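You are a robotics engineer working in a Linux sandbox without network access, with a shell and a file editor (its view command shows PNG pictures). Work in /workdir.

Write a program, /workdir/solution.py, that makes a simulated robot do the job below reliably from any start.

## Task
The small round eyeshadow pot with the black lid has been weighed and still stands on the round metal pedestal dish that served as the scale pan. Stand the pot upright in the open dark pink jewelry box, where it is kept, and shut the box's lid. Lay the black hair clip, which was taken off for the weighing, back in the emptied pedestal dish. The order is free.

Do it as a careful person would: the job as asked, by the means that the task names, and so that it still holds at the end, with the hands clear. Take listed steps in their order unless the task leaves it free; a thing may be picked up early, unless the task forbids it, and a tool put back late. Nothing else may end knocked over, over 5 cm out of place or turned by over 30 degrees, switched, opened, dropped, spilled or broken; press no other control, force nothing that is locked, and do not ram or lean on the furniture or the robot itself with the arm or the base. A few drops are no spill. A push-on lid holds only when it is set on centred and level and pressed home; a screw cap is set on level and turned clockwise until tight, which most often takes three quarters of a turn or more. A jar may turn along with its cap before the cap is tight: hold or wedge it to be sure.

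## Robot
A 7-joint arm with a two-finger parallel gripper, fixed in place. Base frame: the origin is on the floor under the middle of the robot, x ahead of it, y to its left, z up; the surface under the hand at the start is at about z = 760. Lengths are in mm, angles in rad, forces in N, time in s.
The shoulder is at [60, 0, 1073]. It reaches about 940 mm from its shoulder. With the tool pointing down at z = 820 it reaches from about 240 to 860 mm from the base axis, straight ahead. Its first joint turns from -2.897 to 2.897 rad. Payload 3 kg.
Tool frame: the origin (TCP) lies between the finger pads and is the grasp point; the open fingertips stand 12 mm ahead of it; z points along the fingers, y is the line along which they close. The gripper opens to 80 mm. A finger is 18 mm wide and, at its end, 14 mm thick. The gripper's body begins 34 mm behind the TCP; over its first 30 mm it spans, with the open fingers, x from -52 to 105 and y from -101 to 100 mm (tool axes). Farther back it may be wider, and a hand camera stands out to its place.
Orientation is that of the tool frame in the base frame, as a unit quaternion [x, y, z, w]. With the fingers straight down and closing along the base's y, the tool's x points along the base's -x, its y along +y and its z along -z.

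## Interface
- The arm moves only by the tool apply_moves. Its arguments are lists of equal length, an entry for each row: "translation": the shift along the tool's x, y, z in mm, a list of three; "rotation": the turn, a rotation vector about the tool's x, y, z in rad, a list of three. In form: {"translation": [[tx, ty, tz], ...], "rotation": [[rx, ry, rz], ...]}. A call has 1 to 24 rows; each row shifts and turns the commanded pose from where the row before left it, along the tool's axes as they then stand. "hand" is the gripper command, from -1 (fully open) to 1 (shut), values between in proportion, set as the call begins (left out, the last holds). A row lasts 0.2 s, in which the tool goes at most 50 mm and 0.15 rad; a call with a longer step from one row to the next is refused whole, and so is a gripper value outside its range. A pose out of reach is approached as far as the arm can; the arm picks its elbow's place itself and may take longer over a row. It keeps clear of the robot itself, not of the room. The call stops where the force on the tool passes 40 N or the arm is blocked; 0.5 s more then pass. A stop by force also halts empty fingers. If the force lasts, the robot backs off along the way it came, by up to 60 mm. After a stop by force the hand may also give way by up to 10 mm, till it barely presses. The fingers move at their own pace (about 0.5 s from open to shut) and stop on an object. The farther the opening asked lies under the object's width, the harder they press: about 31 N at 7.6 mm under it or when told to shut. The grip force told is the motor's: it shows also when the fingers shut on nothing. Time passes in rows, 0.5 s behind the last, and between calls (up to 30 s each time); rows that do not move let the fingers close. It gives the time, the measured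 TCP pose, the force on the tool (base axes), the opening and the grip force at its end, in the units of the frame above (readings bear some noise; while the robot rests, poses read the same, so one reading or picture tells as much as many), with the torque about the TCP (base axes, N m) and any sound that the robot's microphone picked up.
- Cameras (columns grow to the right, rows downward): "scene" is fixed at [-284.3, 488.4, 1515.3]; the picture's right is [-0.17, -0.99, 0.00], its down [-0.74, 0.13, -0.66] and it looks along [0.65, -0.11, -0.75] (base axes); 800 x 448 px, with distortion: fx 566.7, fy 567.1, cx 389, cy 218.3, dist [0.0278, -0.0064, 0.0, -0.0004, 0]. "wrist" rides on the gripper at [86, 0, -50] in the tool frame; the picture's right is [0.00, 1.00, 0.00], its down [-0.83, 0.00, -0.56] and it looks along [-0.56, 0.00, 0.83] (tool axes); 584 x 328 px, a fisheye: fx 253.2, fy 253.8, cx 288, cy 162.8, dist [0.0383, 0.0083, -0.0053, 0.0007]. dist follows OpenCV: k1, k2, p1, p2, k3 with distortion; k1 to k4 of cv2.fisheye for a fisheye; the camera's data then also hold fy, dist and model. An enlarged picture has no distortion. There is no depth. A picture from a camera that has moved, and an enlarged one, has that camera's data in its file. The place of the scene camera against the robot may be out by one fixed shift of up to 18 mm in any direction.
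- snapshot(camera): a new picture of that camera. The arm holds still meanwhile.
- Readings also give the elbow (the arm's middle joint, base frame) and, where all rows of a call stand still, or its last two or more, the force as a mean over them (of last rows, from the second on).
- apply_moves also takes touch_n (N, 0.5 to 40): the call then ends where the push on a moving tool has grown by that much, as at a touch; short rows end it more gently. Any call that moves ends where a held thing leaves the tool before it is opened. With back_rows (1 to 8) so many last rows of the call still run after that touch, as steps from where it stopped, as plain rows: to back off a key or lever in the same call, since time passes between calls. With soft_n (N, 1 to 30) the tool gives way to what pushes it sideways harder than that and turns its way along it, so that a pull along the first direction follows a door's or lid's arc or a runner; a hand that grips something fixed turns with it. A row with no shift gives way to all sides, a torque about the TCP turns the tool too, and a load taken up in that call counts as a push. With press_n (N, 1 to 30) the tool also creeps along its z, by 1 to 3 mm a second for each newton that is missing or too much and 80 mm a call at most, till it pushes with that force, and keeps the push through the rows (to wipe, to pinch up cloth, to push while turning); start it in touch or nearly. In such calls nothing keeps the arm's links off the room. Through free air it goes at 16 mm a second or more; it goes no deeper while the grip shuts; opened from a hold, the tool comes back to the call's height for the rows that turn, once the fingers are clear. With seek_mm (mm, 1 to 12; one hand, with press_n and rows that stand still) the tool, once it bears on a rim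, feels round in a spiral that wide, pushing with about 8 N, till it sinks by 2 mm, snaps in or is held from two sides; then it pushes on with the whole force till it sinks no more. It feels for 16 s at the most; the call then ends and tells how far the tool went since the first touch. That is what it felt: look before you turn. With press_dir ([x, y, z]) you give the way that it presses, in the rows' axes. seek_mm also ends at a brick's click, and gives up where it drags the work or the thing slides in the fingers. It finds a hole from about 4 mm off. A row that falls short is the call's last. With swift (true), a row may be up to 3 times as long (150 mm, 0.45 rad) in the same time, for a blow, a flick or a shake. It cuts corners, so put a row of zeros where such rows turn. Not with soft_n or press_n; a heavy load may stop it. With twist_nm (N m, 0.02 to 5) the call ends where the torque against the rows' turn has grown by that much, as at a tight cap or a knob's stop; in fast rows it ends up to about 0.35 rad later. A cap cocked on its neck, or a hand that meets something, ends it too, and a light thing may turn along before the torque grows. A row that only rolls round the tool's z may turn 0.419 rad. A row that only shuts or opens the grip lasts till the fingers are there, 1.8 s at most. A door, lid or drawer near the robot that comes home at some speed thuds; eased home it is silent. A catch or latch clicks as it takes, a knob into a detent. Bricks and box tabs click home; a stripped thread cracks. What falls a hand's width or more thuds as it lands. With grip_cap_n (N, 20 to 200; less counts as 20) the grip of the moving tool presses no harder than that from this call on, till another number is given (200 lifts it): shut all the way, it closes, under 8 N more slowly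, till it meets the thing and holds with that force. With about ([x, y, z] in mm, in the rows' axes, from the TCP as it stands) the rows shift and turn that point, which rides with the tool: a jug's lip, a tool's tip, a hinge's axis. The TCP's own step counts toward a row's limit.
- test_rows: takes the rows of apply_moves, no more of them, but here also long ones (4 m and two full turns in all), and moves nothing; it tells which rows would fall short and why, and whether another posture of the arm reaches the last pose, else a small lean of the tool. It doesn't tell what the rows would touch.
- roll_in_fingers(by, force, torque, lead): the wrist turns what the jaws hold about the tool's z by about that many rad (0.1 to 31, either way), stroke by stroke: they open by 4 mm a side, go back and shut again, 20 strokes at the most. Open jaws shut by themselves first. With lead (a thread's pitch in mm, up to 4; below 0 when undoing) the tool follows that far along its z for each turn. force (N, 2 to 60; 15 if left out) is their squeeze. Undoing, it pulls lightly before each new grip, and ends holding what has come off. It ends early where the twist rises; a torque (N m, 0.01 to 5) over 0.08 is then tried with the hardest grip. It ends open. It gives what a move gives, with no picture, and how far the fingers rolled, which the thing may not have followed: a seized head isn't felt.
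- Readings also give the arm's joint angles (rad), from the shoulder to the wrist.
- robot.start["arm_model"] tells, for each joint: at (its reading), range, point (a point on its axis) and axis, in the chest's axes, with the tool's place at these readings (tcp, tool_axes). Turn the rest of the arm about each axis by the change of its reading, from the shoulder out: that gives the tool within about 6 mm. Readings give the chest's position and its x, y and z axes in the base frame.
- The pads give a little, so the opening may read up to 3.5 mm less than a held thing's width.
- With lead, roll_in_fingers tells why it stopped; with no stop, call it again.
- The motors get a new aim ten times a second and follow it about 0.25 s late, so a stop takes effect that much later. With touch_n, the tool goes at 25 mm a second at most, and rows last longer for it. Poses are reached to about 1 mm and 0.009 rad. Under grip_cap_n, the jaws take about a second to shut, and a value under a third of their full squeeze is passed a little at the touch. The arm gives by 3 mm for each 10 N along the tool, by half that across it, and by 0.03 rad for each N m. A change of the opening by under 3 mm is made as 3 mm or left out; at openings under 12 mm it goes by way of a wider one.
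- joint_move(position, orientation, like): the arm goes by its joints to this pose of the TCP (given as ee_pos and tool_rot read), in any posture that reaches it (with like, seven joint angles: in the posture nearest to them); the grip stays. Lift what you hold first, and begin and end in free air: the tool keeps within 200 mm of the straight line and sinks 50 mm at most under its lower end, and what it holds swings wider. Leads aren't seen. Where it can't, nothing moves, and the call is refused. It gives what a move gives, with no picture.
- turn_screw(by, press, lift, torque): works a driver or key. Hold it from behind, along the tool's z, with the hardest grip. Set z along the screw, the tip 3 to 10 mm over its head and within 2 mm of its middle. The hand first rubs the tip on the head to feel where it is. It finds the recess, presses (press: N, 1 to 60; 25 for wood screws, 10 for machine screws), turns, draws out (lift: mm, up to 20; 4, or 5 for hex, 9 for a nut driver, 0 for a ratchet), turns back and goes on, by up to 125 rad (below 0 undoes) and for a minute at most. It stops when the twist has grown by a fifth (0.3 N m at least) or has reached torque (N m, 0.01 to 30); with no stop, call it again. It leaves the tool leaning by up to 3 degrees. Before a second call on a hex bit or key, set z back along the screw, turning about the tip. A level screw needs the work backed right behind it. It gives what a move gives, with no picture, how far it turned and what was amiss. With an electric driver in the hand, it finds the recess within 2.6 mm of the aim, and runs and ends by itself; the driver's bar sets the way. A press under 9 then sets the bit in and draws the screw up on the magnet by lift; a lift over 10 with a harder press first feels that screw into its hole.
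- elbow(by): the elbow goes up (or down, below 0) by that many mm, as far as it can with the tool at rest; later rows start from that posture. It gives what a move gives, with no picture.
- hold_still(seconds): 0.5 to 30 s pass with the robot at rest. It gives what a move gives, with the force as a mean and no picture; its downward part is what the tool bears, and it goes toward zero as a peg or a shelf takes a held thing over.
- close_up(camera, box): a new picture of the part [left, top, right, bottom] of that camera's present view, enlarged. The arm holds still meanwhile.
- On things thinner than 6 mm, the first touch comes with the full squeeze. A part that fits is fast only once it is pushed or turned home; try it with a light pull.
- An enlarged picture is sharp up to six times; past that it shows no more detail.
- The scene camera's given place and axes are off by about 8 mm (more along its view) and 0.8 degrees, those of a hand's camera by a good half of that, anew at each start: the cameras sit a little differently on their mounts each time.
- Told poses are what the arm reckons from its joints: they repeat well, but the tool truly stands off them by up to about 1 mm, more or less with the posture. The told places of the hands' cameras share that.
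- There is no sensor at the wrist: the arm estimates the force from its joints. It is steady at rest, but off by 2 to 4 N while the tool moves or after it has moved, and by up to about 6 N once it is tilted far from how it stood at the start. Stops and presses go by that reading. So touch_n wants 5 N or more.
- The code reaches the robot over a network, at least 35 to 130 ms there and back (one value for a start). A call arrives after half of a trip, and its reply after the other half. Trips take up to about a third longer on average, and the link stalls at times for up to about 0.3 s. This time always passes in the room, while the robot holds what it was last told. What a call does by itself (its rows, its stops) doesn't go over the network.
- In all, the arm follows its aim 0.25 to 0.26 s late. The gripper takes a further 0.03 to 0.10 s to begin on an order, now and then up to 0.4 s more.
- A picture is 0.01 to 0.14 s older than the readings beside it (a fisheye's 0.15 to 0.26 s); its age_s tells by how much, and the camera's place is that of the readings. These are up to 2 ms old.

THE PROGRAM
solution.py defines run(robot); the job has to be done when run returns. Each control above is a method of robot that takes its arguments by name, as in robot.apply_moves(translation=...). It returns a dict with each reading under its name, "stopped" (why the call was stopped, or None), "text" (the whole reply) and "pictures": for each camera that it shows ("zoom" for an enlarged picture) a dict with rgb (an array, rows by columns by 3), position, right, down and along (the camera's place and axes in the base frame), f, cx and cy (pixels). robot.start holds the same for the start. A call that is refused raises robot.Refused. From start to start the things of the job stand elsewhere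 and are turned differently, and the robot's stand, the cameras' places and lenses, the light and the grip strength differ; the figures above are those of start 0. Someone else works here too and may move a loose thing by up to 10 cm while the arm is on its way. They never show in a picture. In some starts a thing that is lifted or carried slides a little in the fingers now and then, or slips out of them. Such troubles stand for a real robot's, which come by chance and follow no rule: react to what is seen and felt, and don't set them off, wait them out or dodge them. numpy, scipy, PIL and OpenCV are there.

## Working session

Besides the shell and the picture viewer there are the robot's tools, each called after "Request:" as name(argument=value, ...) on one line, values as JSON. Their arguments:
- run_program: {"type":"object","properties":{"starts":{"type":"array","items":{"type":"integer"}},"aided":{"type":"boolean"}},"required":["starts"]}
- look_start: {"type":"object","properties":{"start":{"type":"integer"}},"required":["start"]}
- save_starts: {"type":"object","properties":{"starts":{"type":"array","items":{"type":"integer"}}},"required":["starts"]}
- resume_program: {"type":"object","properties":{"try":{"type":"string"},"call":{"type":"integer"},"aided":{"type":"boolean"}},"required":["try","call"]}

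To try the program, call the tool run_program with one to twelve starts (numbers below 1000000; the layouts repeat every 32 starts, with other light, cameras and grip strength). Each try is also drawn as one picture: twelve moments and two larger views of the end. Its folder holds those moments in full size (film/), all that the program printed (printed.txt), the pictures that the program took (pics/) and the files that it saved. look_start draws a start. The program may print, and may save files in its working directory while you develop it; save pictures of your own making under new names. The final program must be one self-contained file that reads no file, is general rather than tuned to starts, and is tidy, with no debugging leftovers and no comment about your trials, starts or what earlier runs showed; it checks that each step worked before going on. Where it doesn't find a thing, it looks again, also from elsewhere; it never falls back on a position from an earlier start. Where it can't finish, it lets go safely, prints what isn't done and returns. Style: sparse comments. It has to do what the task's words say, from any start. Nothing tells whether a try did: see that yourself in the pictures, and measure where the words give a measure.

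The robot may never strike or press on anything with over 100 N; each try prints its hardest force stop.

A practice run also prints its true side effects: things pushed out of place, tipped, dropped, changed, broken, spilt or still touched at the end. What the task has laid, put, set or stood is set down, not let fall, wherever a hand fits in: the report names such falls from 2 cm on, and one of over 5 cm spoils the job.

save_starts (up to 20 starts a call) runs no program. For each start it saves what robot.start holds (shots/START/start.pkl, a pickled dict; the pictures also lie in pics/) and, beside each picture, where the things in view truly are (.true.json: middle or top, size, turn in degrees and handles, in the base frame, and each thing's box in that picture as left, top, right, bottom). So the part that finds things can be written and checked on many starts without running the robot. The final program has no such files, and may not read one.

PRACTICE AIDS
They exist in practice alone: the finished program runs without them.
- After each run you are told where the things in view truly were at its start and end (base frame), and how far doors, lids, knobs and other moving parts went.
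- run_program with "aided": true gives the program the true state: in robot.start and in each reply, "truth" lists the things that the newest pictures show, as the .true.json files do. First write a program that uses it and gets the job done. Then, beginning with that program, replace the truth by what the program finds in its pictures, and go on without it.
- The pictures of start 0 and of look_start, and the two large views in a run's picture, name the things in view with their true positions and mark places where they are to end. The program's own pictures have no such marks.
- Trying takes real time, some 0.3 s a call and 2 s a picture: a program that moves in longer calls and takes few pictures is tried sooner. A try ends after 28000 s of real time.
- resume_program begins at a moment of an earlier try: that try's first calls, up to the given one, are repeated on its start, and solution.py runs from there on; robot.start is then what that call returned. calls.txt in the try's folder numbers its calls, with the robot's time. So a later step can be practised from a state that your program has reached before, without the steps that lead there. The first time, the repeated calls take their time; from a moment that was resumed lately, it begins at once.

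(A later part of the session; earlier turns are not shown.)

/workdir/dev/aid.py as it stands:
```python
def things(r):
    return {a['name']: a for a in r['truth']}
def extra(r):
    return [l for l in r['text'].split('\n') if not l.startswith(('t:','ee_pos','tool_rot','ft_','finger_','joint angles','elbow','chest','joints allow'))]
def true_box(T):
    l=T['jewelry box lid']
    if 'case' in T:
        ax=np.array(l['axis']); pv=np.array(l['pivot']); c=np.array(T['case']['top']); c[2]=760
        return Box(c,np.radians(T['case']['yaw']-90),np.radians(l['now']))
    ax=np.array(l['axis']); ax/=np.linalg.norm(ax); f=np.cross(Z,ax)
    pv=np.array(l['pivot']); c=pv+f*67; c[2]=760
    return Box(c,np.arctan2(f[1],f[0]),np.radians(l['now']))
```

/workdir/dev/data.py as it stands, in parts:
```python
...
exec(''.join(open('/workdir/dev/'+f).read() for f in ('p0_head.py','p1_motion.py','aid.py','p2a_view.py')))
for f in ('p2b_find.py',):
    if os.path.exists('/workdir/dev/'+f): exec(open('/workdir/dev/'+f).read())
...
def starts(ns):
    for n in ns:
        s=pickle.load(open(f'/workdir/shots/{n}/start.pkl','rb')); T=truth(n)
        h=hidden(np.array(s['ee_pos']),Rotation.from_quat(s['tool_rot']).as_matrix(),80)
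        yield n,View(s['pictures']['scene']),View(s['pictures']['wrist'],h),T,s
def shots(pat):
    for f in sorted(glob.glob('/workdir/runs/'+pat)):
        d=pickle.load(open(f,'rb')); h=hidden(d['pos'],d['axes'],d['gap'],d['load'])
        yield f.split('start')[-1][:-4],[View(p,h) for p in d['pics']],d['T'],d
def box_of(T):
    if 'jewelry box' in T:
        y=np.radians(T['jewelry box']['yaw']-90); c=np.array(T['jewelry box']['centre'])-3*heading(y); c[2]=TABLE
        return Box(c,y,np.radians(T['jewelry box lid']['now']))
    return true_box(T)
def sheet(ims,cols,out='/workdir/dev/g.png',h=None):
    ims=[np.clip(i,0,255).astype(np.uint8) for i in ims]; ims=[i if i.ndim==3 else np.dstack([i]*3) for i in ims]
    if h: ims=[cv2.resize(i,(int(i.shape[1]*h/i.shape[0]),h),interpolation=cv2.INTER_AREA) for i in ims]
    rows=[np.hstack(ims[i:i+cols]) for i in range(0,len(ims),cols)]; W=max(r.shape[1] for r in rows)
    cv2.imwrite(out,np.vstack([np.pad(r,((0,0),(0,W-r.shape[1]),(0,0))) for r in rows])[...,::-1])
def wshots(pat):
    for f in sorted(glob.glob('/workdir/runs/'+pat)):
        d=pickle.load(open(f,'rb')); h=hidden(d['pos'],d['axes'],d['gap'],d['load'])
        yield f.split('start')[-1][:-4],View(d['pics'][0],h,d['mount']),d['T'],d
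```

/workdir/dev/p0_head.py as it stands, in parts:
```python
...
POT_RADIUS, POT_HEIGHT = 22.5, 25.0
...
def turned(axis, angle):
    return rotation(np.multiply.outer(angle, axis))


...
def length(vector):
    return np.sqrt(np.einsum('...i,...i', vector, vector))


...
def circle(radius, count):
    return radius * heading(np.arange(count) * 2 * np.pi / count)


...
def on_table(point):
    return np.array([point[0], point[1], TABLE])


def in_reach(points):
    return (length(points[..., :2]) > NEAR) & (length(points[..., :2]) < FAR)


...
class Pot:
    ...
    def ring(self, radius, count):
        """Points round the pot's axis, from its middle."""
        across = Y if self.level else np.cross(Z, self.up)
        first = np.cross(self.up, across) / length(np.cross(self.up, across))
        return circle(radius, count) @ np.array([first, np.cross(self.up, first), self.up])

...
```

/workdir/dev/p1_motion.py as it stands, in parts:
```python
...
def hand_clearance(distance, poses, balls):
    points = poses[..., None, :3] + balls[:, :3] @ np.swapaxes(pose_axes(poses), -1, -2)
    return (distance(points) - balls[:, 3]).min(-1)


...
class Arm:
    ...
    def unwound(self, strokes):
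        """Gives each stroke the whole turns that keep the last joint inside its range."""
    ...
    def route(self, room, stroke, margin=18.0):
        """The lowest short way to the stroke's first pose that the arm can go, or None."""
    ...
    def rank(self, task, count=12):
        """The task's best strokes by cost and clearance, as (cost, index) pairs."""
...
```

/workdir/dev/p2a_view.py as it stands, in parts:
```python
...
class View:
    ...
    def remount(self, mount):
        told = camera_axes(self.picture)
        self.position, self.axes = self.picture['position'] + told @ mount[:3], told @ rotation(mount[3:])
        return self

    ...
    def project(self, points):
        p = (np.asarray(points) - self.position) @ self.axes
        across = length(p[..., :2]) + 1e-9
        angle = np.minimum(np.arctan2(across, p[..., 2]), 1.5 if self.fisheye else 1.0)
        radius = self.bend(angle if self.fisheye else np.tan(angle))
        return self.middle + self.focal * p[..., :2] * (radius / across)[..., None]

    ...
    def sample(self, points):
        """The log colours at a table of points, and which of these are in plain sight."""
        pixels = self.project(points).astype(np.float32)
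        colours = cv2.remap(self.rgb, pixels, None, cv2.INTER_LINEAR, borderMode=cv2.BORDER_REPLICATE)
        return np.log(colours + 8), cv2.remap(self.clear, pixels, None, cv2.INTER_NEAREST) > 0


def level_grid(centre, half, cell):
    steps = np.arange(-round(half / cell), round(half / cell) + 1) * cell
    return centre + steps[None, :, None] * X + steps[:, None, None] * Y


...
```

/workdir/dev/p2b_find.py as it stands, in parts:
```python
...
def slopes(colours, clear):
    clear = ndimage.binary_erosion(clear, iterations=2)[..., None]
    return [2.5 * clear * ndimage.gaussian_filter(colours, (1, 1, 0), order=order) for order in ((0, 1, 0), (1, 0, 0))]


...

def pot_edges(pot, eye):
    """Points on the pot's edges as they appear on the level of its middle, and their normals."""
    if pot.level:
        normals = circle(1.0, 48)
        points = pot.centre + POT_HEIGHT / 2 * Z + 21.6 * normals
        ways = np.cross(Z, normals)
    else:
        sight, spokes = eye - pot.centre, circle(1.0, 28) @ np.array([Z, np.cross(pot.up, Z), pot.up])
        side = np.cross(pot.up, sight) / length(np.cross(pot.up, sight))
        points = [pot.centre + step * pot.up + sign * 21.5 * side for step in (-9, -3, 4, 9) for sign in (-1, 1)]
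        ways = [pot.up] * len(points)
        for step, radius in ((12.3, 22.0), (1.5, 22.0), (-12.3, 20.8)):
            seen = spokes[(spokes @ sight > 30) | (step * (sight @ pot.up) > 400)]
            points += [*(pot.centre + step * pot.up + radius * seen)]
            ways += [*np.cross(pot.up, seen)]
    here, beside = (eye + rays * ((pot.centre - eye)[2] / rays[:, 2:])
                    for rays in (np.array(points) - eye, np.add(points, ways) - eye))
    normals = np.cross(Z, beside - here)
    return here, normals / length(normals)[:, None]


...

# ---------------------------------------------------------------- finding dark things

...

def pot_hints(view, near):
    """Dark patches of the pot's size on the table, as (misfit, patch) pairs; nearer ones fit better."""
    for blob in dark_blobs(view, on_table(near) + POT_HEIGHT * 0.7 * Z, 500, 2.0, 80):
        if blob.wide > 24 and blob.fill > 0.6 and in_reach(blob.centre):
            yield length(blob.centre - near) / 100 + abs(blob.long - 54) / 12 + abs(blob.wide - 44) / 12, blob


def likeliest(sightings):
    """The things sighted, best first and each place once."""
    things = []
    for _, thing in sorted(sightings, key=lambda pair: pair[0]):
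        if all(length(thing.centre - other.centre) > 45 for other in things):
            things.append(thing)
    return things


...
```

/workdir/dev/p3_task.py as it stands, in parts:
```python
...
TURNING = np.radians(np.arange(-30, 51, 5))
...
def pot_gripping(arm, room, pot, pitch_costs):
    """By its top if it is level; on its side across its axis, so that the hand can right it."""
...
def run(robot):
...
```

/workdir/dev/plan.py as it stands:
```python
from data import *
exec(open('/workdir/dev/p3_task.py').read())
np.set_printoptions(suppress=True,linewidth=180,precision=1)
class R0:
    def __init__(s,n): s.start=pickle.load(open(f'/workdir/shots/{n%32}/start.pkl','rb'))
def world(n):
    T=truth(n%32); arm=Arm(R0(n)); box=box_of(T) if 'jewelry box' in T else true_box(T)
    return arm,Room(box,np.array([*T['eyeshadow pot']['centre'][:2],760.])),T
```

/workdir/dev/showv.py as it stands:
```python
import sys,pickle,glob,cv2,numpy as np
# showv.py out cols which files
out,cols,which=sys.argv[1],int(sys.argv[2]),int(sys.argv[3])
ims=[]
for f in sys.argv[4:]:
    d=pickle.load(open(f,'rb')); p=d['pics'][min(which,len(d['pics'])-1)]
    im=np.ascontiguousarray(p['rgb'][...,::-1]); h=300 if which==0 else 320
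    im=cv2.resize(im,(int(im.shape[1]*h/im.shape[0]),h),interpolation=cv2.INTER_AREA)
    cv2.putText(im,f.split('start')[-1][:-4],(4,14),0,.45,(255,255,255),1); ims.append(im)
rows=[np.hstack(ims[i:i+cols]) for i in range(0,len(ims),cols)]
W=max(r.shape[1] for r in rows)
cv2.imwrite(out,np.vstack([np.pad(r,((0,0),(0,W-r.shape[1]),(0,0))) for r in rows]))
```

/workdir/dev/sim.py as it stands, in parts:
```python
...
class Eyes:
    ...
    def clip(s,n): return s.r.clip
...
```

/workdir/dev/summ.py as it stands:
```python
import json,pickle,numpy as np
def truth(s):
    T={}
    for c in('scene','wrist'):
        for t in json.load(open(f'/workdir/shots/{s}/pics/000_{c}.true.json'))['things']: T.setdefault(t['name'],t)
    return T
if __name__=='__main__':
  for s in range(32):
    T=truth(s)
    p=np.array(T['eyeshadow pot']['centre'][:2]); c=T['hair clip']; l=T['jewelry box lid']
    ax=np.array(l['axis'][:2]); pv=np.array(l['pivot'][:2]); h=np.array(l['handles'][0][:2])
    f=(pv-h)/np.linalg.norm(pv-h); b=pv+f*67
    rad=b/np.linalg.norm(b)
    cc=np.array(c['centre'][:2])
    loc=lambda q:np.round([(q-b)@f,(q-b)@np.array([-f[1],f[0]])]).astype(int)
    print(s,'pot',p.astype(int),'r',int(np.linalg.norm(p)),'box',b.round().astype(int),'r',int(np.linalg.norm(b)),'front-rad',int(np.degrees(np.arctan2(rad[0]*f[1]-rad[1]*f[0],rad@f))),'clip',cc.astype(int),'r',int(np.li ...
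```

```bash
cd /workdir/dev && cat > t_g2.py <<'EOF'
from plan import *
for n,c in ((107,[560,29,773]),(112,[419,415,773])):
  arm,room,T=world(n); pot=Pot(np.array(c,float),-Z)
  t=pot_gripping(arm,room,pot,dict(zip(TURNING,4*np.abs(TURNING))))
  sub=np.arange(0,len(t.costs),5)
  c=np.min([hand_clearance(room,t.strokes[sub,i],t.balls) for i in range(4)],0)
  b=arm.rank(t); print(n,(c>1.5).sum(),len(c),len(b))
  for cost,i in b[:6]: print(round(cost,1),np.degrees(t.strokes[i,-1,3:]),arm.route(room,arm.unwound(t.strokes[i][None])[0]) is not None)
ims=[]
for n,v,T,d in list(wshots('019_start134/w090.pkl')):
    c=np.array([415,472,760.]); side=np.cross(c-v.position,Z); side/=length(side)
    im=np.ascontiguousarray(np.clip(v.rgb*1.5,0,255).astype(np.uint8)); ims.append(im)
for n,s,w,T,st in starts([0,7,12,19]):
    c=np.array([*T['eyeshadow pot']['centre'][:2],760.]); side=np.cross(c-s.position,Z); side/=length(side)
    p=s.project(c+50*Z).astype(int); ims.append(cv2.resize(s.rgb[max(p[1]-60,0):p[1]+60,p[0]-60:p[0]+60],(480,480),interpolation=cv2.INTER_CUBIC))
sheet(ims,5,h=330)
EOF
python3 t_g2.py; tail -22 ../runs/022_start112/log.txt | cut -c1-150; grep -n "TROUBLE" -B3 ../runs/022_start107/log.txt | head -20 | cut -c1-150
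```

```text
107 53 612 12
63.5 [-100.   -29.5    5.2] True
64.9 [-76.8 -31.6   5.5] True
65.1 [-86.8 -30.2  10.9] True
65.3 [-110.   -28.2   10.3] True
67.5 [-96.8 -27.9  16. ] True
70.1 [-106.8  -24.7   20.6] True
112 64 612 12
60.9 [-90. -30.   0.] True
61.1 [-70.  -28.2 -10.3] True
61.8 [-80.  -29.5  -5.2] True
61.9 [-60. -26. -15.] True
62.2 [-100.   -29.5    5.2] True
62.6 [-50.  -23.  -19.3] True
[52 t95] see_dish [440.6 323.9] 68
TRUE 0 Pot(centre=array([439., 324., 846.]), up=array([0., 0., 1.])) r 2.0
[57 t107] lower short -0.2 at [439.  323.8 859.3] [250.   0.   0.] gap 59.2 f [-1.2, -0.2, 1.1]
[58 t108] close_on 44.2
DROP 1 93.8414207418297
[65 t119] see_dish [439.9 322.9] 60
TRUE 180 Pot(centre=array([419., 415., 773.]), up=array([-0., -0., -1.])) r 94.0
TROUBLE there is no clear way for the hand
[76 t137] see_dish [440.5 323. ] 57
TRUE 180 Pot(centre=array([419., 415., 773.]), up=array([-0., -0., -1.])) r 95.0
TROUBLE there is no clear way for the hand
[86 t148] see_dish [440.4 323.7] 58
TRUE 180 Pot(centre=array([419., 415., 773.]), up=array([-0., -0., -1.])) r 94.0
TROUBLE there is no clear way for the hand
[96 t159] see_dish [440.3 324.1] 60
TRUE 180 Pot(centre=array([419., 415., 773.]), up=array([-0., -0., -1.])) r 93.0
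TROUBLE there is no clear way for the hand
[106 t170] see_dish [440.4 323.8] 57
TRUE 180 Pot(centre=array([419., 415., 773.]), up=array([-0., -0., -1.])) r 94.0
TROUBLE there is no clear way for the hand
[116 t181] see_dish [440.7 323.7] 57
TRUE 180 Pot(centre=array([419., 415., 773.]), up=array([-0., -0., -1.])) r 94.0
16-TRUE 180 Pot(centre=array([560.,  29., 773.]), up=array([-0., -0., -1.])) r 91.0
17-[42 t76] lower short 0.5 at [560.3  29.1 787. ] [-100.   -29.5    5.2] gap 59.2 f [-0.4, -0.8, 0.5]
18-[43 t77] close_on 42.3
19:TROUBLE there is no clear way for the hand
20-call 46 heard: thud
21:[50 t94] see_dish TROUBLE the dish is not where it was
--
23-TRUE 180 Pot(centre=array([561.,  29., 773.]), up=array([-0., -0., -1.])) r 91.0
24-[66 t119] lower short -0.3 at [560.8  29.4 786.2] [-100.   -29.5    5.2] gap 59.2 f [-0.5, 0.0, -1.2]
25-[67 t120] close_on 42.3
26:TROUBLE there is no clear way for the hand
27-call 70 heard: thud
28:[74 t138] see_dish TROUBLE the dish is not where it was
--
30-TRUE 180 Pot(centre=array([561.,  28., 773.]), up=array([-0., -0., -1.])) r 90.0
31-[90 t162] lower short 0.1 at [560.4  28.3 786.6] [-100.   -29.5    5.2] gap 59.4 f [-0.1, 0.8, -0.6]
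32-[91 t163] close_on 42.3
33:TROUBLE there is no clear way for the hand
34-call 94 heard: thud
35:[98 t180] see_dish TROUBLE the dish is not where it was
```

View /workdir/dev/g.png

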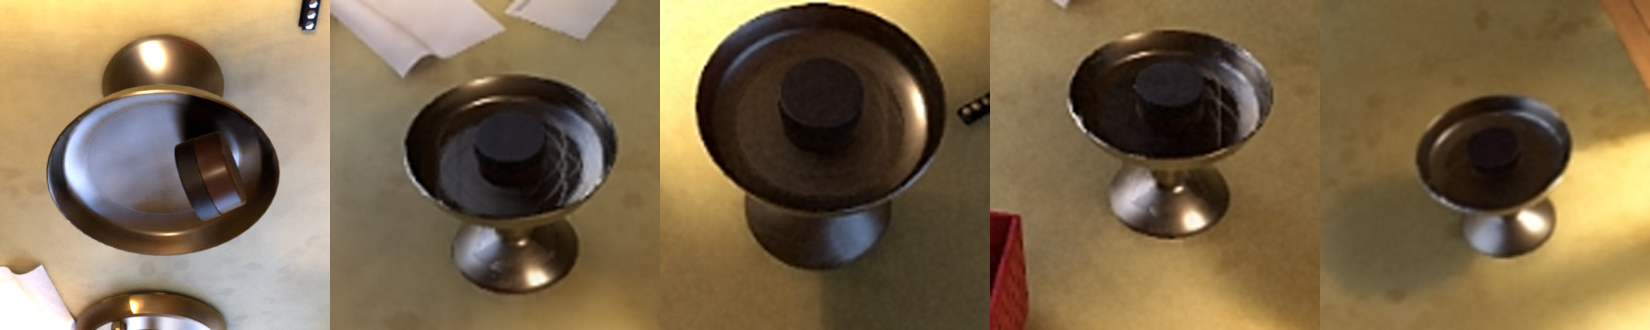

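```bash
cd /workdir && python3 dev/showv.py dev/g.png 3 0 runs/022_start106/d[045]_wide.pkl runs/022_start107/d[06]_wide.pkl runs/022_start112/d1_wide.pkl runs/022_start125/d[013]_wide.pkl && cp dev/g.png dev/g2.png && python3 dev/showv.py dev/g.png 6 0 runs/022_start106/d[045]_table?.pkl runs/022_start107/d[06]_table?.pkl runs/022_start112/d1_table?.pkl runs/022_start125/d[013]_table?.pkl
```

```text
(no output)
```

View /workdir/dev/g2.png

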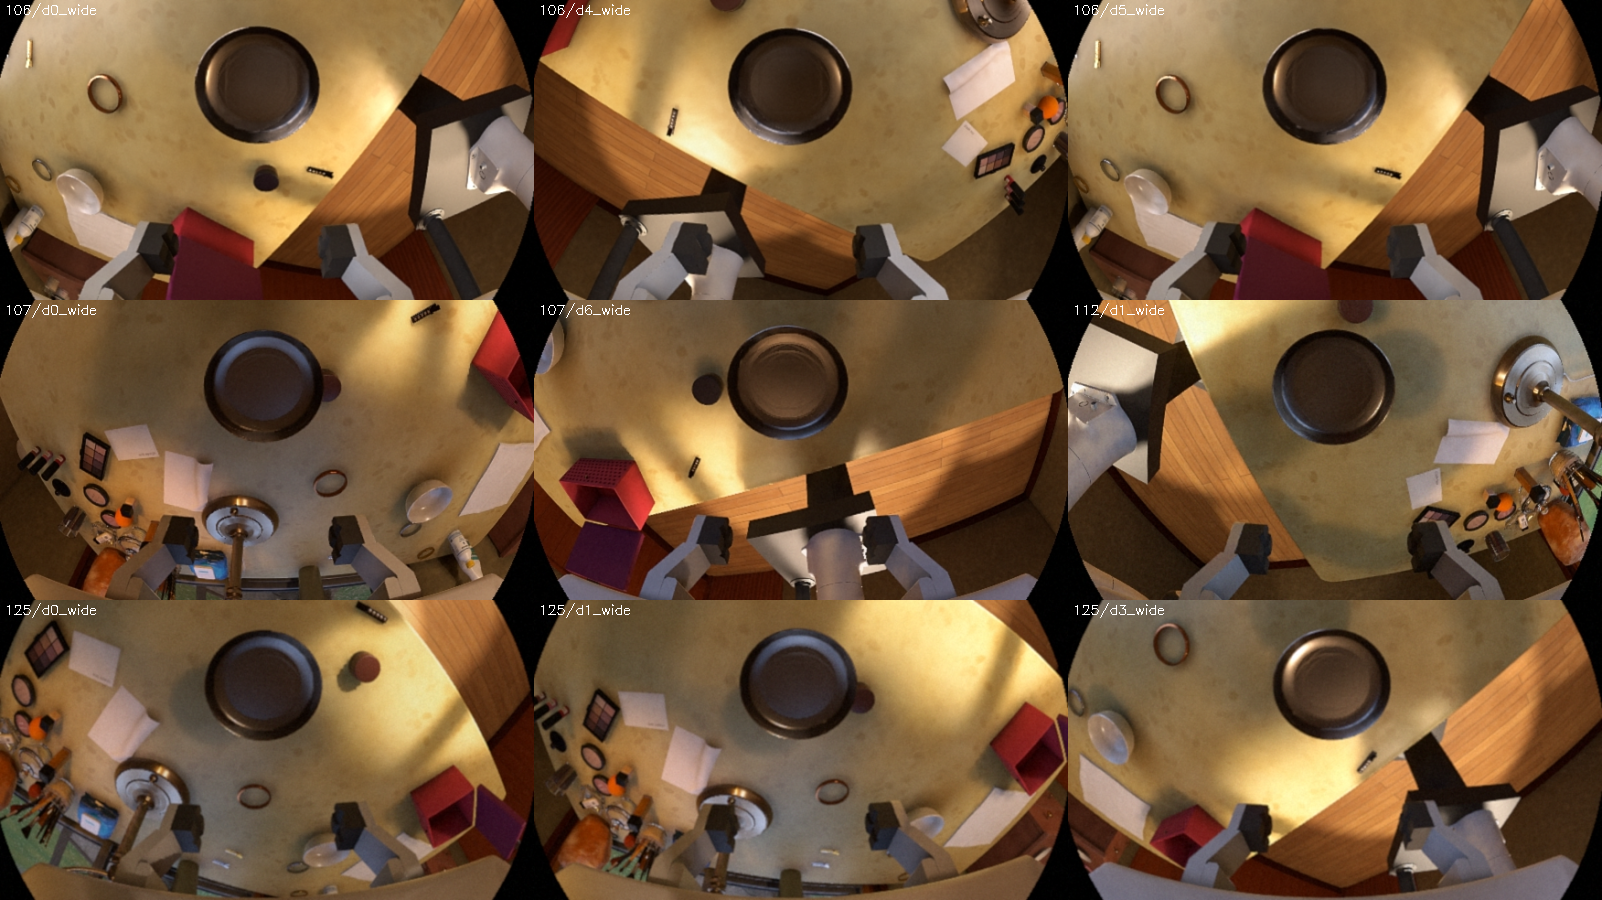

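View /workdir/dev/g.png

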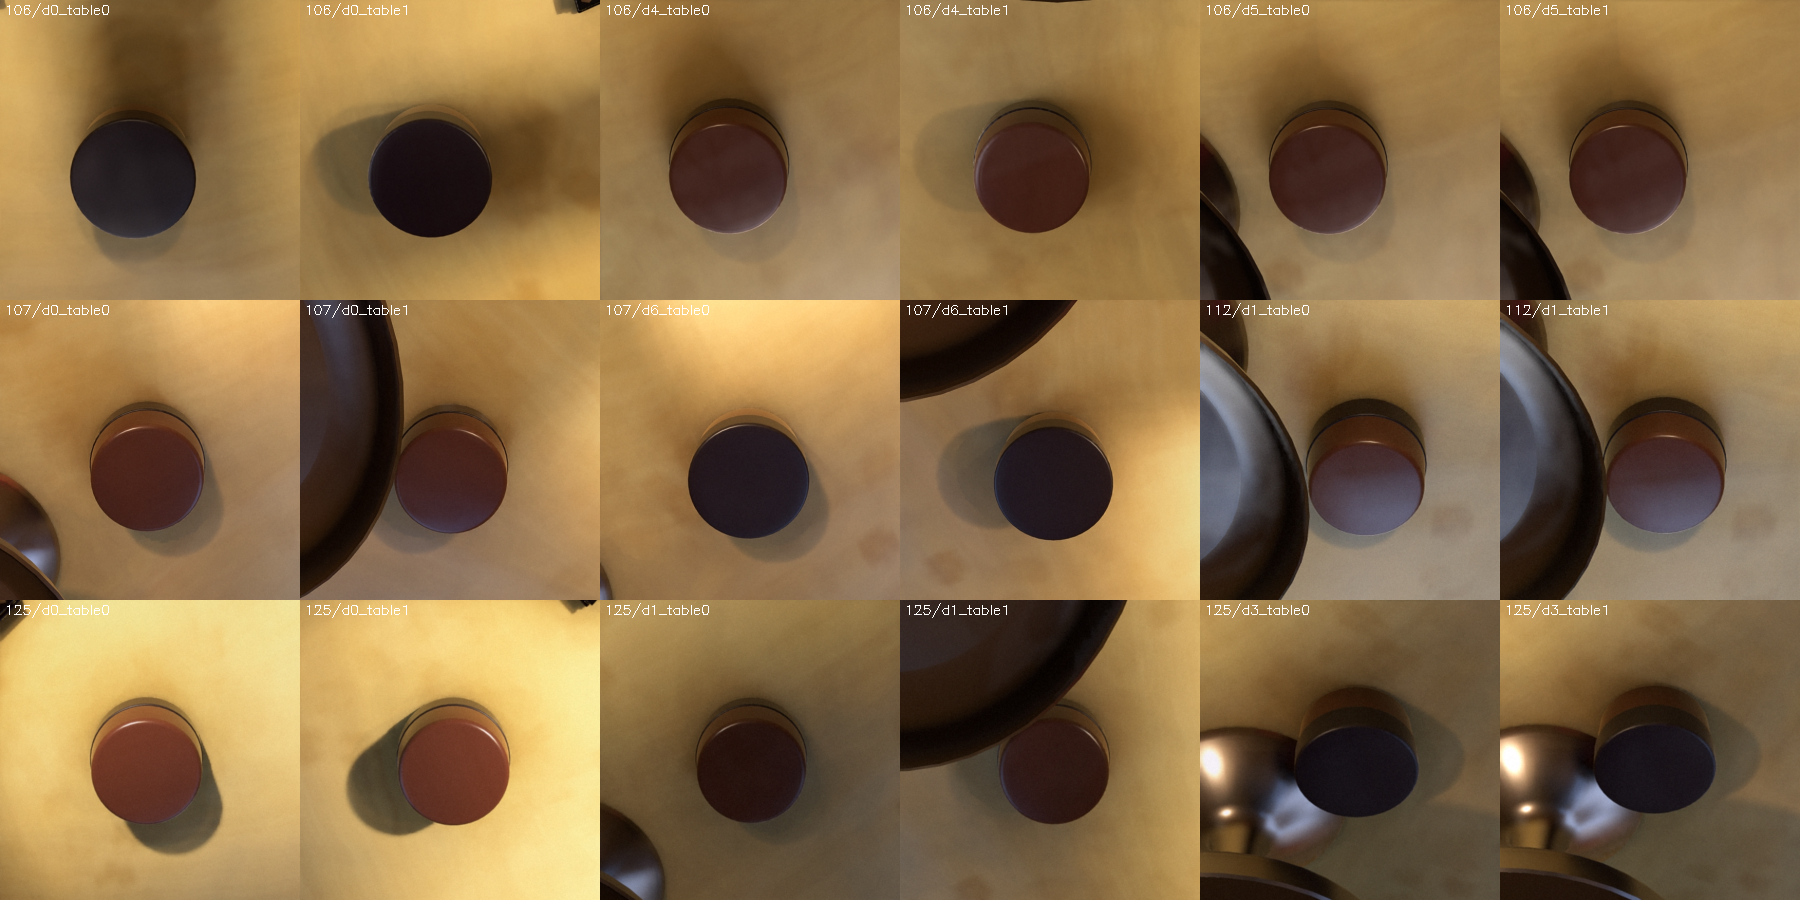

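```bash
cd /workdir/dev && cp p2b_find.py bak2_p2b.py && python3 - <<'EOF'
s=open('p2b_find.py').read()
old=s[s.index("def pot_edges("):s.index("# ---------------------------------------------------------------- finding dark things")]
new='''# ---------------------------------------------------------------- finding the pot

def pot_edges(pot, eye):
    """Points on the edges that show of the pot, and the way that these run."""
    if pot.level:
        spokes = circle(21.6 if pot.up[2] > 0 else 20.4, 48)
        return pot.centre + POT_HEIGHT / 2 * Z + spokes, np.cross(Z, spokes) / 20
    sight, spokes = eye - pot.centre, pot.ring(1.0, 28)
    side = np.cross(pot.up, sight) / length(np.cross(pot.up, sight))
    points = [pot.centre + step * pot.up + sign * 21.5 * side for step in (-9, -3, 4, 9) for sign in (-1, 1)]
    ways = [pot.up] * len(points)
    for step, radius in ((12.3, 22.0), (1.5, 22.0), (-12.3, 20.8)):
        seen = spokes[(spokes @ sight > 30) | (step * (sight @ pot.up) > 400)]
        points += [*(pot.centre + step * pot.up + radius * seen)]
        ways += [*np.cross(pot.up, seen)]
    return np.array(points), np.array(ways)


class PotSearch:
    """Slides the pot's edges over a picture, on the surface through a point and near that point."""
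    CELL, WAYS = 0.8, 16

    def __init__(self, view, floor, half):
        self.eye, self.floor, self.half = view.position, floor, half
        points = level_grid(floor + 20 * Z, half + 42, self.CELL)
        colours, clear = view.sample(points)
        dx, dy = slopes(colours, clear)
        broad = np.hypot(*map(length, slopes(ndimage.gaussian_filter(colours, (2.5, 2.5, 0)), clear)))
        size = np.hypot(length(dx), length(dy)) + 1e-6
        sharp = np.clip((size - 1.1 * broad) / 0.025 - 0.2, 0, 1)
        shares = [(length(dy * x - dx * y) / size) ** 2 for x, y, _ in circle(1.0, 2 * self.WAYS)[:self.WAYS]]
        self.edges = np.float32(sharp * np.clip((np.array(shares) - 0.65) / 0.25, -0.4, 1))
        self.red = ndimage.gaussian_filter(colours[..., 0] - colours[..., 1], 2)
        self.corner = points[0, 0]

    def on_plane(self, points):
        rays = points - self.eye
        return (self.eye + rays * (self.corner - self.eye)[2] / rays[:, 2:] - self.corner) / self.CELL

    def mean(self, layers, points, shifts):
        """The mean of each point's layer at that point, for a grid of shifts."""
        firsts, seconds = (self.on_plane(points + shift) for shift in shifts[0, :2])
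        return np.mean([cv2.warpAffine(layer, np.array([[step, 0, u], [0, step, v]]), shifts.shape[:2],
                                       flags=cv2.INTER_LINEAR | cv2.WARP_INVERSE_MAP)
                        for layer, (u, v, _), step in zip(layers, firsts, (seconds - firsts)[:, 0])], 0)

    def match(self, pot, half, step):
        """The pot's best place within half of this one, with a score up to 1."""
        shifts = level_grid(0 * Z, half, step)
        points, ways = pot_edges(pot, self.eye)
        runs = self.on_plane(points + ways) - self.on_plane(points)
        bins = np.round(np.arctan2(runs[:, 1], runs[:, 0]) / np.pi * self.WAYS).astype(int) % self.WAYS
        scores = self.mean([self.edges[i] for i in bins], points, shifts)
        if not pot.level:
            spokes = pot.ring(POT_RADIUS, 24)
            ridge = pot.centre + spokes[np.argsort(spokes @ (pot.centre - self.eye))[:7]]
            body, lid = (self.mean([self.red] * 7, ridge + along * pot.up, shifts) for along in (-6, 7))
            scores *= np.clip(0.4 + (body - lid) / 0.25, 0, 1)
        return scores.max(), Pot(pot.centre + shifts.reshape(-1, 3)[scores.argmax()], pot.up)

    def best(self, pots, half, step):
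        return max((self.match(pot, half, step) for pot in pots), key=lambda pair: pair[0])

    def level(self):
        pots = [Pot(self.floor + POT_HEIGHT / 2 * Z, up) for up in (Z, -Z)]
        score, pot = self.best(pots, self.half, self.CELL)
        return score, Pot(pot.centre, Z)

    def on_side(self):
        _, pot = self.best([Pot(self.floor + POT_RADIUS * Z, up) for up in circle(1.0, 60)], self.half, 1.2)
        ups = pot.up @ turned(Z, np.radians(np.arange(-6, 7, 2)))
        return self.best([Pot(pot.centre, up) for up in ups], 2.4, 0.6)


def pot_sightings(view, floor, half):
    """The pot near this point of a surface, level or else on its side, as a (misfit, pot) pair."""
    search = PotSearch(view, floor, half)
    score, pot = search.level()
    if score < 0.65:
        score, pot = max((score, pot), search.on_side(), key=lambda pair: pair[0])
    if score > 0.46:
        yield 1 - score, pot


def pot_hints(view, near):
    """Dark patches of the pot's size on the table, as (misfit, pot) pairs; nearer ones fit better."""
    points = level_grid(on_table(near) + 20 * Z, 320, 3.0)
    colours, clear = view.sample(points)
    green = np.where(clear, colours[..., 1], np.nan)
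    inner = np.max([np.roll(green, step, (1, 0)) for step in circle(3, 8)[:, :2].round().astype(int)], 0)
    outer = np.array([np.roll(green, step, (1, 0)) for step in circle(12, 16)[:, :2].round().astype(int)])
    votes = ndimage.gaussian_filter(np.nan_to_num(np.clip((outer - inner - 0.15) / 0.3, 0, 1)).mean(0), 1)
    away = length(points - points[len(points) // 2, len(points) // 2])
    peaks = (votes == ndimage.maximum_filter(votes, 15)) & (votes > 0.55) & (away < 280) & in_reach(points)
    return [(misfit, Pot(place, Z)) for misfit, place in zip((away / 500 - votes)[peaks], points[peaks])]


'''
s=s.replace(old,new)
old=s[s.index("def pot_hints(view, near):\n    \"\"\"Dark patches of the pot's size on the table, as (misfit, patch)"):s.index("def likeliest(")]
s=s.replace(old,'')
open('p2b_find.py','w').write(s)
EOF
cat > t_pot3.py <<'EOF'
from data import *
from multiprocessing import Pool
np.set_printoptions(suppress=True,linewidth=160,precision=1); M=pickle.load(open('mounts.pkl','rb'))
def cases():
    g=np.random.default_rng(0)
    for n,v,T,d in wshots('02[012]_*/d*.pkl'):
        if 'wide' in n or 'scene' in n: continue
        c,up=d['pot']; pot=Pot(c,up); 
        if 'dish' in n:
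            yield 'dish',n,v,d['dish']+74*Z,36,pot
        else: yield n.split('_')[-1][:4],n,v,np.r_[c[:2]+g.uniform(-12,12,2),834 if c[2]>830 else 760],28,pot
    for k in (30,33,90,133,187,232,281,331,379):
        for n,v,T,d in wshots(f'019_start134/w{k:03d}.pkl'): yield 'dish',n,v,np.array([414,471,834.]),36,Pot(np.array([392.5,492.5,856]),np.array([.71,-.71,0]))
    for k in (52,54,56):
        for n,v,T,d in wshots(f'017_start9/w{k:03d}.pkl'): yield 'tabl',n,v,np.array([606,217,760.]),28,Pot(np.array([601,225,782.5]),Y)
    for r in M:
        for n,vs,T,d in list(shots(r+'/v*_pot.pkl'))[:3]:
            t=np.array(T['eyeshadow pot']['centre'],float); yield 'old',n,vs[-1].remount(M[r]),np.r_[t[:2]+[6,-9],834 if t[2]>830 else 765],28,Pot(t+2*Z,Z)
        for n,vs,T,d in list(shots(r+'/v*_dish.pkl'))[3:4]: yield 'empty',n,vs[-1].remount(M[r]),np.array([*T['clip stand']['top'][:2],834.]),36,None
        for n,vs,T,d in list(shots(r+'/v04_box.pkl')):
            for al in (-48,48): yield 'ebox',n,vs[-1].remount(M[r]),box_of(T).world([0,al,5]),42,None
C=list(cases())
def one(i):
    kind,n,v,fl,half,pot=C[i]; t=time.time(); s=PotSearch(v,fl,half); a,b=s.level(),s.on_side()
    att='none' if pot is None else 'side' if not pot.level else 'up' if pot.up[2]>0 else 'down'
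    p=(b if att=='side' else a)[1]
    err=0 if pot is None else length((p.centre-pot.centre)[:2]); ang=np.degrees(np.arccos(np.clip(p.up@pot.up,-1,1))) if att=='side' else 0
    return kind,att,n,a[0],b[0],err,ang,time.time()-t
if __name__=='__main__':
  with Pool(2) as p: R=p.map(one,range(len(C)))
  pickle.dump(R,open('pot3.res','wb'))
  for key in sorted({r[:2] for r in R}):
    S=[r for r in R if r[:2]==key]; A=np.array([r[3:] for r in S])
    print(key,len(S),'level %.2f/%.2f/%.2f'%tuple(np.percentile(A[:,0],[0,50,100])),'side %.2f/%.2f/%.2f'%tuple(np.percentile(A[:,1],[0,50,100])),'err %.1f/%.1f'%tuple(np.percentile(A[:,2],[50,100])),'ang %.0f'%A[:,3].max(),'t %.2f'%A[:,4].mean())
  for r in R:
    own,other=(r[4],r[3]) if r[1]=='side' else (r[3],r[4])
    if r[1]!='none' and (own<.5 or own<other+.05 or r[5]>4): print(r[:3],np.round(r[3:7],2).tolist())
EOF
time python3 t_pot3.py
```

```text
('dish', 'down') 3 level 0.81/0.84/0.90 side 0.28/0.30/0.51 err 1.7/2.0 ang 0 t 0.16
('dish', 'side') 48 level 0.33/0.43/0.51 side 0.34/0.60/0.83 err 1.5/60.7 ang 89 t 0.18
('dish', 'up') 102 level 0.76/0.89/0.95 side 0.25/0.34/0.54 err 1.2/2.8 ang 0 t 0.16
('ebox', 'none') 18 level 0.27/0.32/0.39 side 0.18/0.31/0.50 err 0.0/0.0 ang 0 t 0.21
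('empty', 'none') 9 level 0.00/0.31/0.93 side 0.00/0.33/0.43 err 0.0/0.0 ang 0 t 0.17
('near', 'down') 12 level 0.52/0.87/0.94 side 0.29/0.36/0.53 err 1.0/3.3 ang 0 t 0.13
('near', 'side') 7 level 0.49/0.55/0.58 side 0.38/0.50/0.58 err 1.7/3.3 ang 173 t 0.14
('near', 'up') 54 level 0.71/0.89/0.97 side 0.22/0.37/0.50 err 1.4/3.0 ang 0 t 0.13
('old', 'up') 27 level 0.70/0.88/1.00 side 0.25/0.38/0.51 err 1.2/2.5 ang 0 t 0.13
('tabl', 'down') 34 level 0.80/0.88/0.95 side 0.21/0.35/0.51 err 1.1/1.7 ang 0 t 0.13
('tabl', 'side') 3 level 0.35/0.36/0.39 side 0.53/0.56/0.57 err 1.6/1.8 ang 108 t 0.13
('tabl', 'up') 12 level 0.35/0.90/0.95 side 0.16/0.37/0.49 err 0.8/1.5 ang 0 t 0.13
('near', 'side', '105/d040_near') [0.55, 0.53, 1.63, 4.77]
('near', 'side', '105/d073_near') [0.58, 0.47, 3.2, 5.65]
('near', 'side', '105/d127_near') [0.56, 0.41, 3.03, 172.8]
('near', 'side', '105/d180_near') [0.55, 0.5, 3.28, 9.33]
('dish', 'side', '105/d1_dish0') [0.49, 0.47, 4.26, 5.65]
('dish', 'side', '105/d3_dish1') [0.35, 0.48, 1.75, 4.0]
('dish', 'side', '105/d3_dish2') [0.33, 0.34, 53.47, 48.12]
('dish', 'side', '105/d5_dish0') [0.49, 0.52, 1.1, 4.68]
('near', 'side', '109/d040_near') [0.53, 0.38, 0.45, 5.65]
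('near', 'side', '106/d071_near') [0.53, 0.54, 1.7, 6.04]
('near', 'down', '106/d192_near') [0.52, 0.53, 2.01, 0.0]
('dish', 'side', '106/d1_dish2') [0.5, 0.36, 60.72, 54.63]
('dish', 'side', '112/d0_dish0') [0.41, 0.46, 2.77, 5.65]
('tabl', 'up', '125/d5_table1') [0.35, 0.49, 1.49, 0.0]
('dish', 'side', '134/w033') [0.5, 0.45, 5.94, 4.72]
('dish', 'side', '134/w331') [0.35, 0.4, 49.46, 89.0]
('dish', 'side', '134/w379') [0.36, 0.39, 47.2, 86.99]
real	0m33.846s
user	0m55.396s
sys	0m2.539s
```

```bash
cd /workdir/dev && cat > t_pot4.py <<'EOF'
from t_pot3 import *
ims=[]
for kind,n,v,fl,half,pot in C:
    if n in ('105/d040_near','105/d127_near','109/d040_near','105/d3_dish2','106/d1_dish2','134/w331','134/w379','9/w054','112/d0_dish0','134/w033'):
        up=pot.up*[1,1,0]; pot=Pot(pot.centre,up/length(up))
        s=PotSearch(v,np.r_[pot.centre[:2],fl[2]],4); sc,p=s.best([Pot(pot.centre,u) for u in pot.up@turned(Z,np.radians(np.arange(-12,13,2)))],4,.5)
        P=level_grid(np.r_[pot.centre[:2],fl[2]+20],46,.2); col=np.exp(v.sample(P)[0]); col=(col/np.percentile(col[130:330,130:330],97))**.7*230
        im=np.ascontiguousarray(np.clip(col,0,255).astype(np.uint8)); pts,ways=pot_edges(p,v.position); uv=s.on_plane(pts)[:,:2]
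        runs=s.on_plane(pts+ways)-s.on_plane(pts); bins=np.round(np.arctan2(runs[:,1],runs[:,0])/np.pi*16).astype(int)%16
        for (a,b),k in zip(uv,bins):
            e=ndimage.map_coordinates(s.edges[k],[[b],[a]],order=1)[0]; cv2.circle(im,(int(a*4+(230-4*(s.red.shape[0]-1)/2)),int(b*4+(230-4*(s.red.shape[0]-1)/2))),2,(0,255,0) if e>.5 else (255,255,0) if e>.15 else (255,0,0),-1)
        cv2.putText(im,f'{n} {sc:.2f}',(4,16),0,.55,(255,255,255),1); ims.append(im[50:-50,50:-50] if 0 else im)
sheet(ims,5,h=400)
EOF
python3 t_pot4.py
```

```text
/workdir/dev/t_pot4.py:5: RuntimeWarning: invalid value encountered in divide
  up=pot.up*[1,1,0]; pot=Pot(pot.centre,up/length(up))
<string>:211: RuntimeWarning: invalid value encountered in cast
/workdir/dev/t_pot4.py:9: RuntimeWarning: invalid value encountered in cast
  runs=s.on_plane(pts+ways)-s.on_plane(pts); bins=np.round(np.arctan2(runs[:,1],runs[:,0])/np.pi*16).astype(int)%16
Traceback (most recent call last):
  File "/workdir/dev/t_pot4.py", line 11, in <module>
    e=ndimage.map_coordinates(s.edges[k],[[b],[a]],order=1)[0]; cv2.circle(im,(int(a*4+(230-4*(s.red.shape[0]-1)/2)),int(b*4+(230-4*(s.red.shape[0]-1)/2))),2,(0,255,0) if e>.5 else (255,255,0) if e>.15 else (255,0,0),-1)
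                                                                               ~~~^^^^^^^^^^^^^^^^^^^^^^^^^^^^^^^^^^
ValueError: cannot convert float NaN to integer
```

View /workdir/dev/g.png

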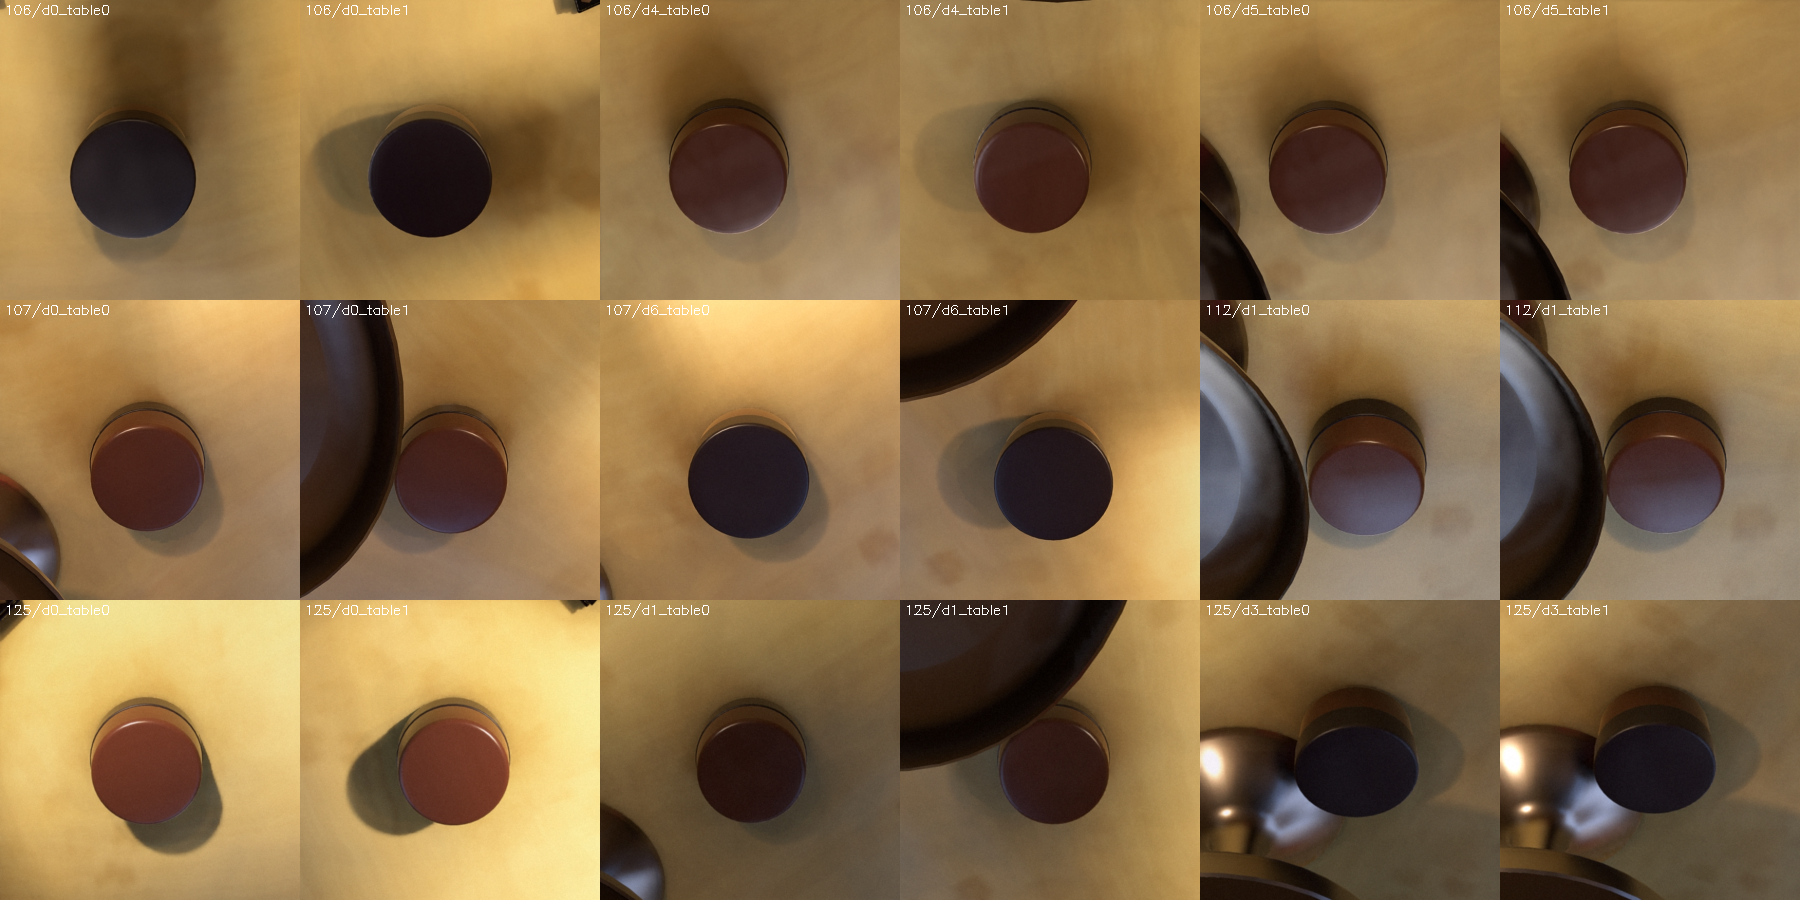

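```bash
cd /workdir/dev && sed -i "s/    if n in (/    if pot is not None and not pot.level and n in (/" t_pot4.py && sed -i "s/Pot(np.array(\[601,225,782.5\]),Y)/Pot(np.array([601,225,782.5]),heading(np.radians(-18.)))/" t_pot3.py && grep "TRUE" ../runs/017_start9/log.txt | cut -c1-260 | sed -n 2p && python3 t_pot4.py
```

```text
TRUE {'name': 'eyeshadow pot', 'centre': [599.0, 226.0, 782.0], 'size': [44.0, 43.0, 21.0], 'yaw': -111.0, 'tilt': 86, 'foot_top_z': [750.0, 813.0]} [608.0, 223.0, 782.0]
```

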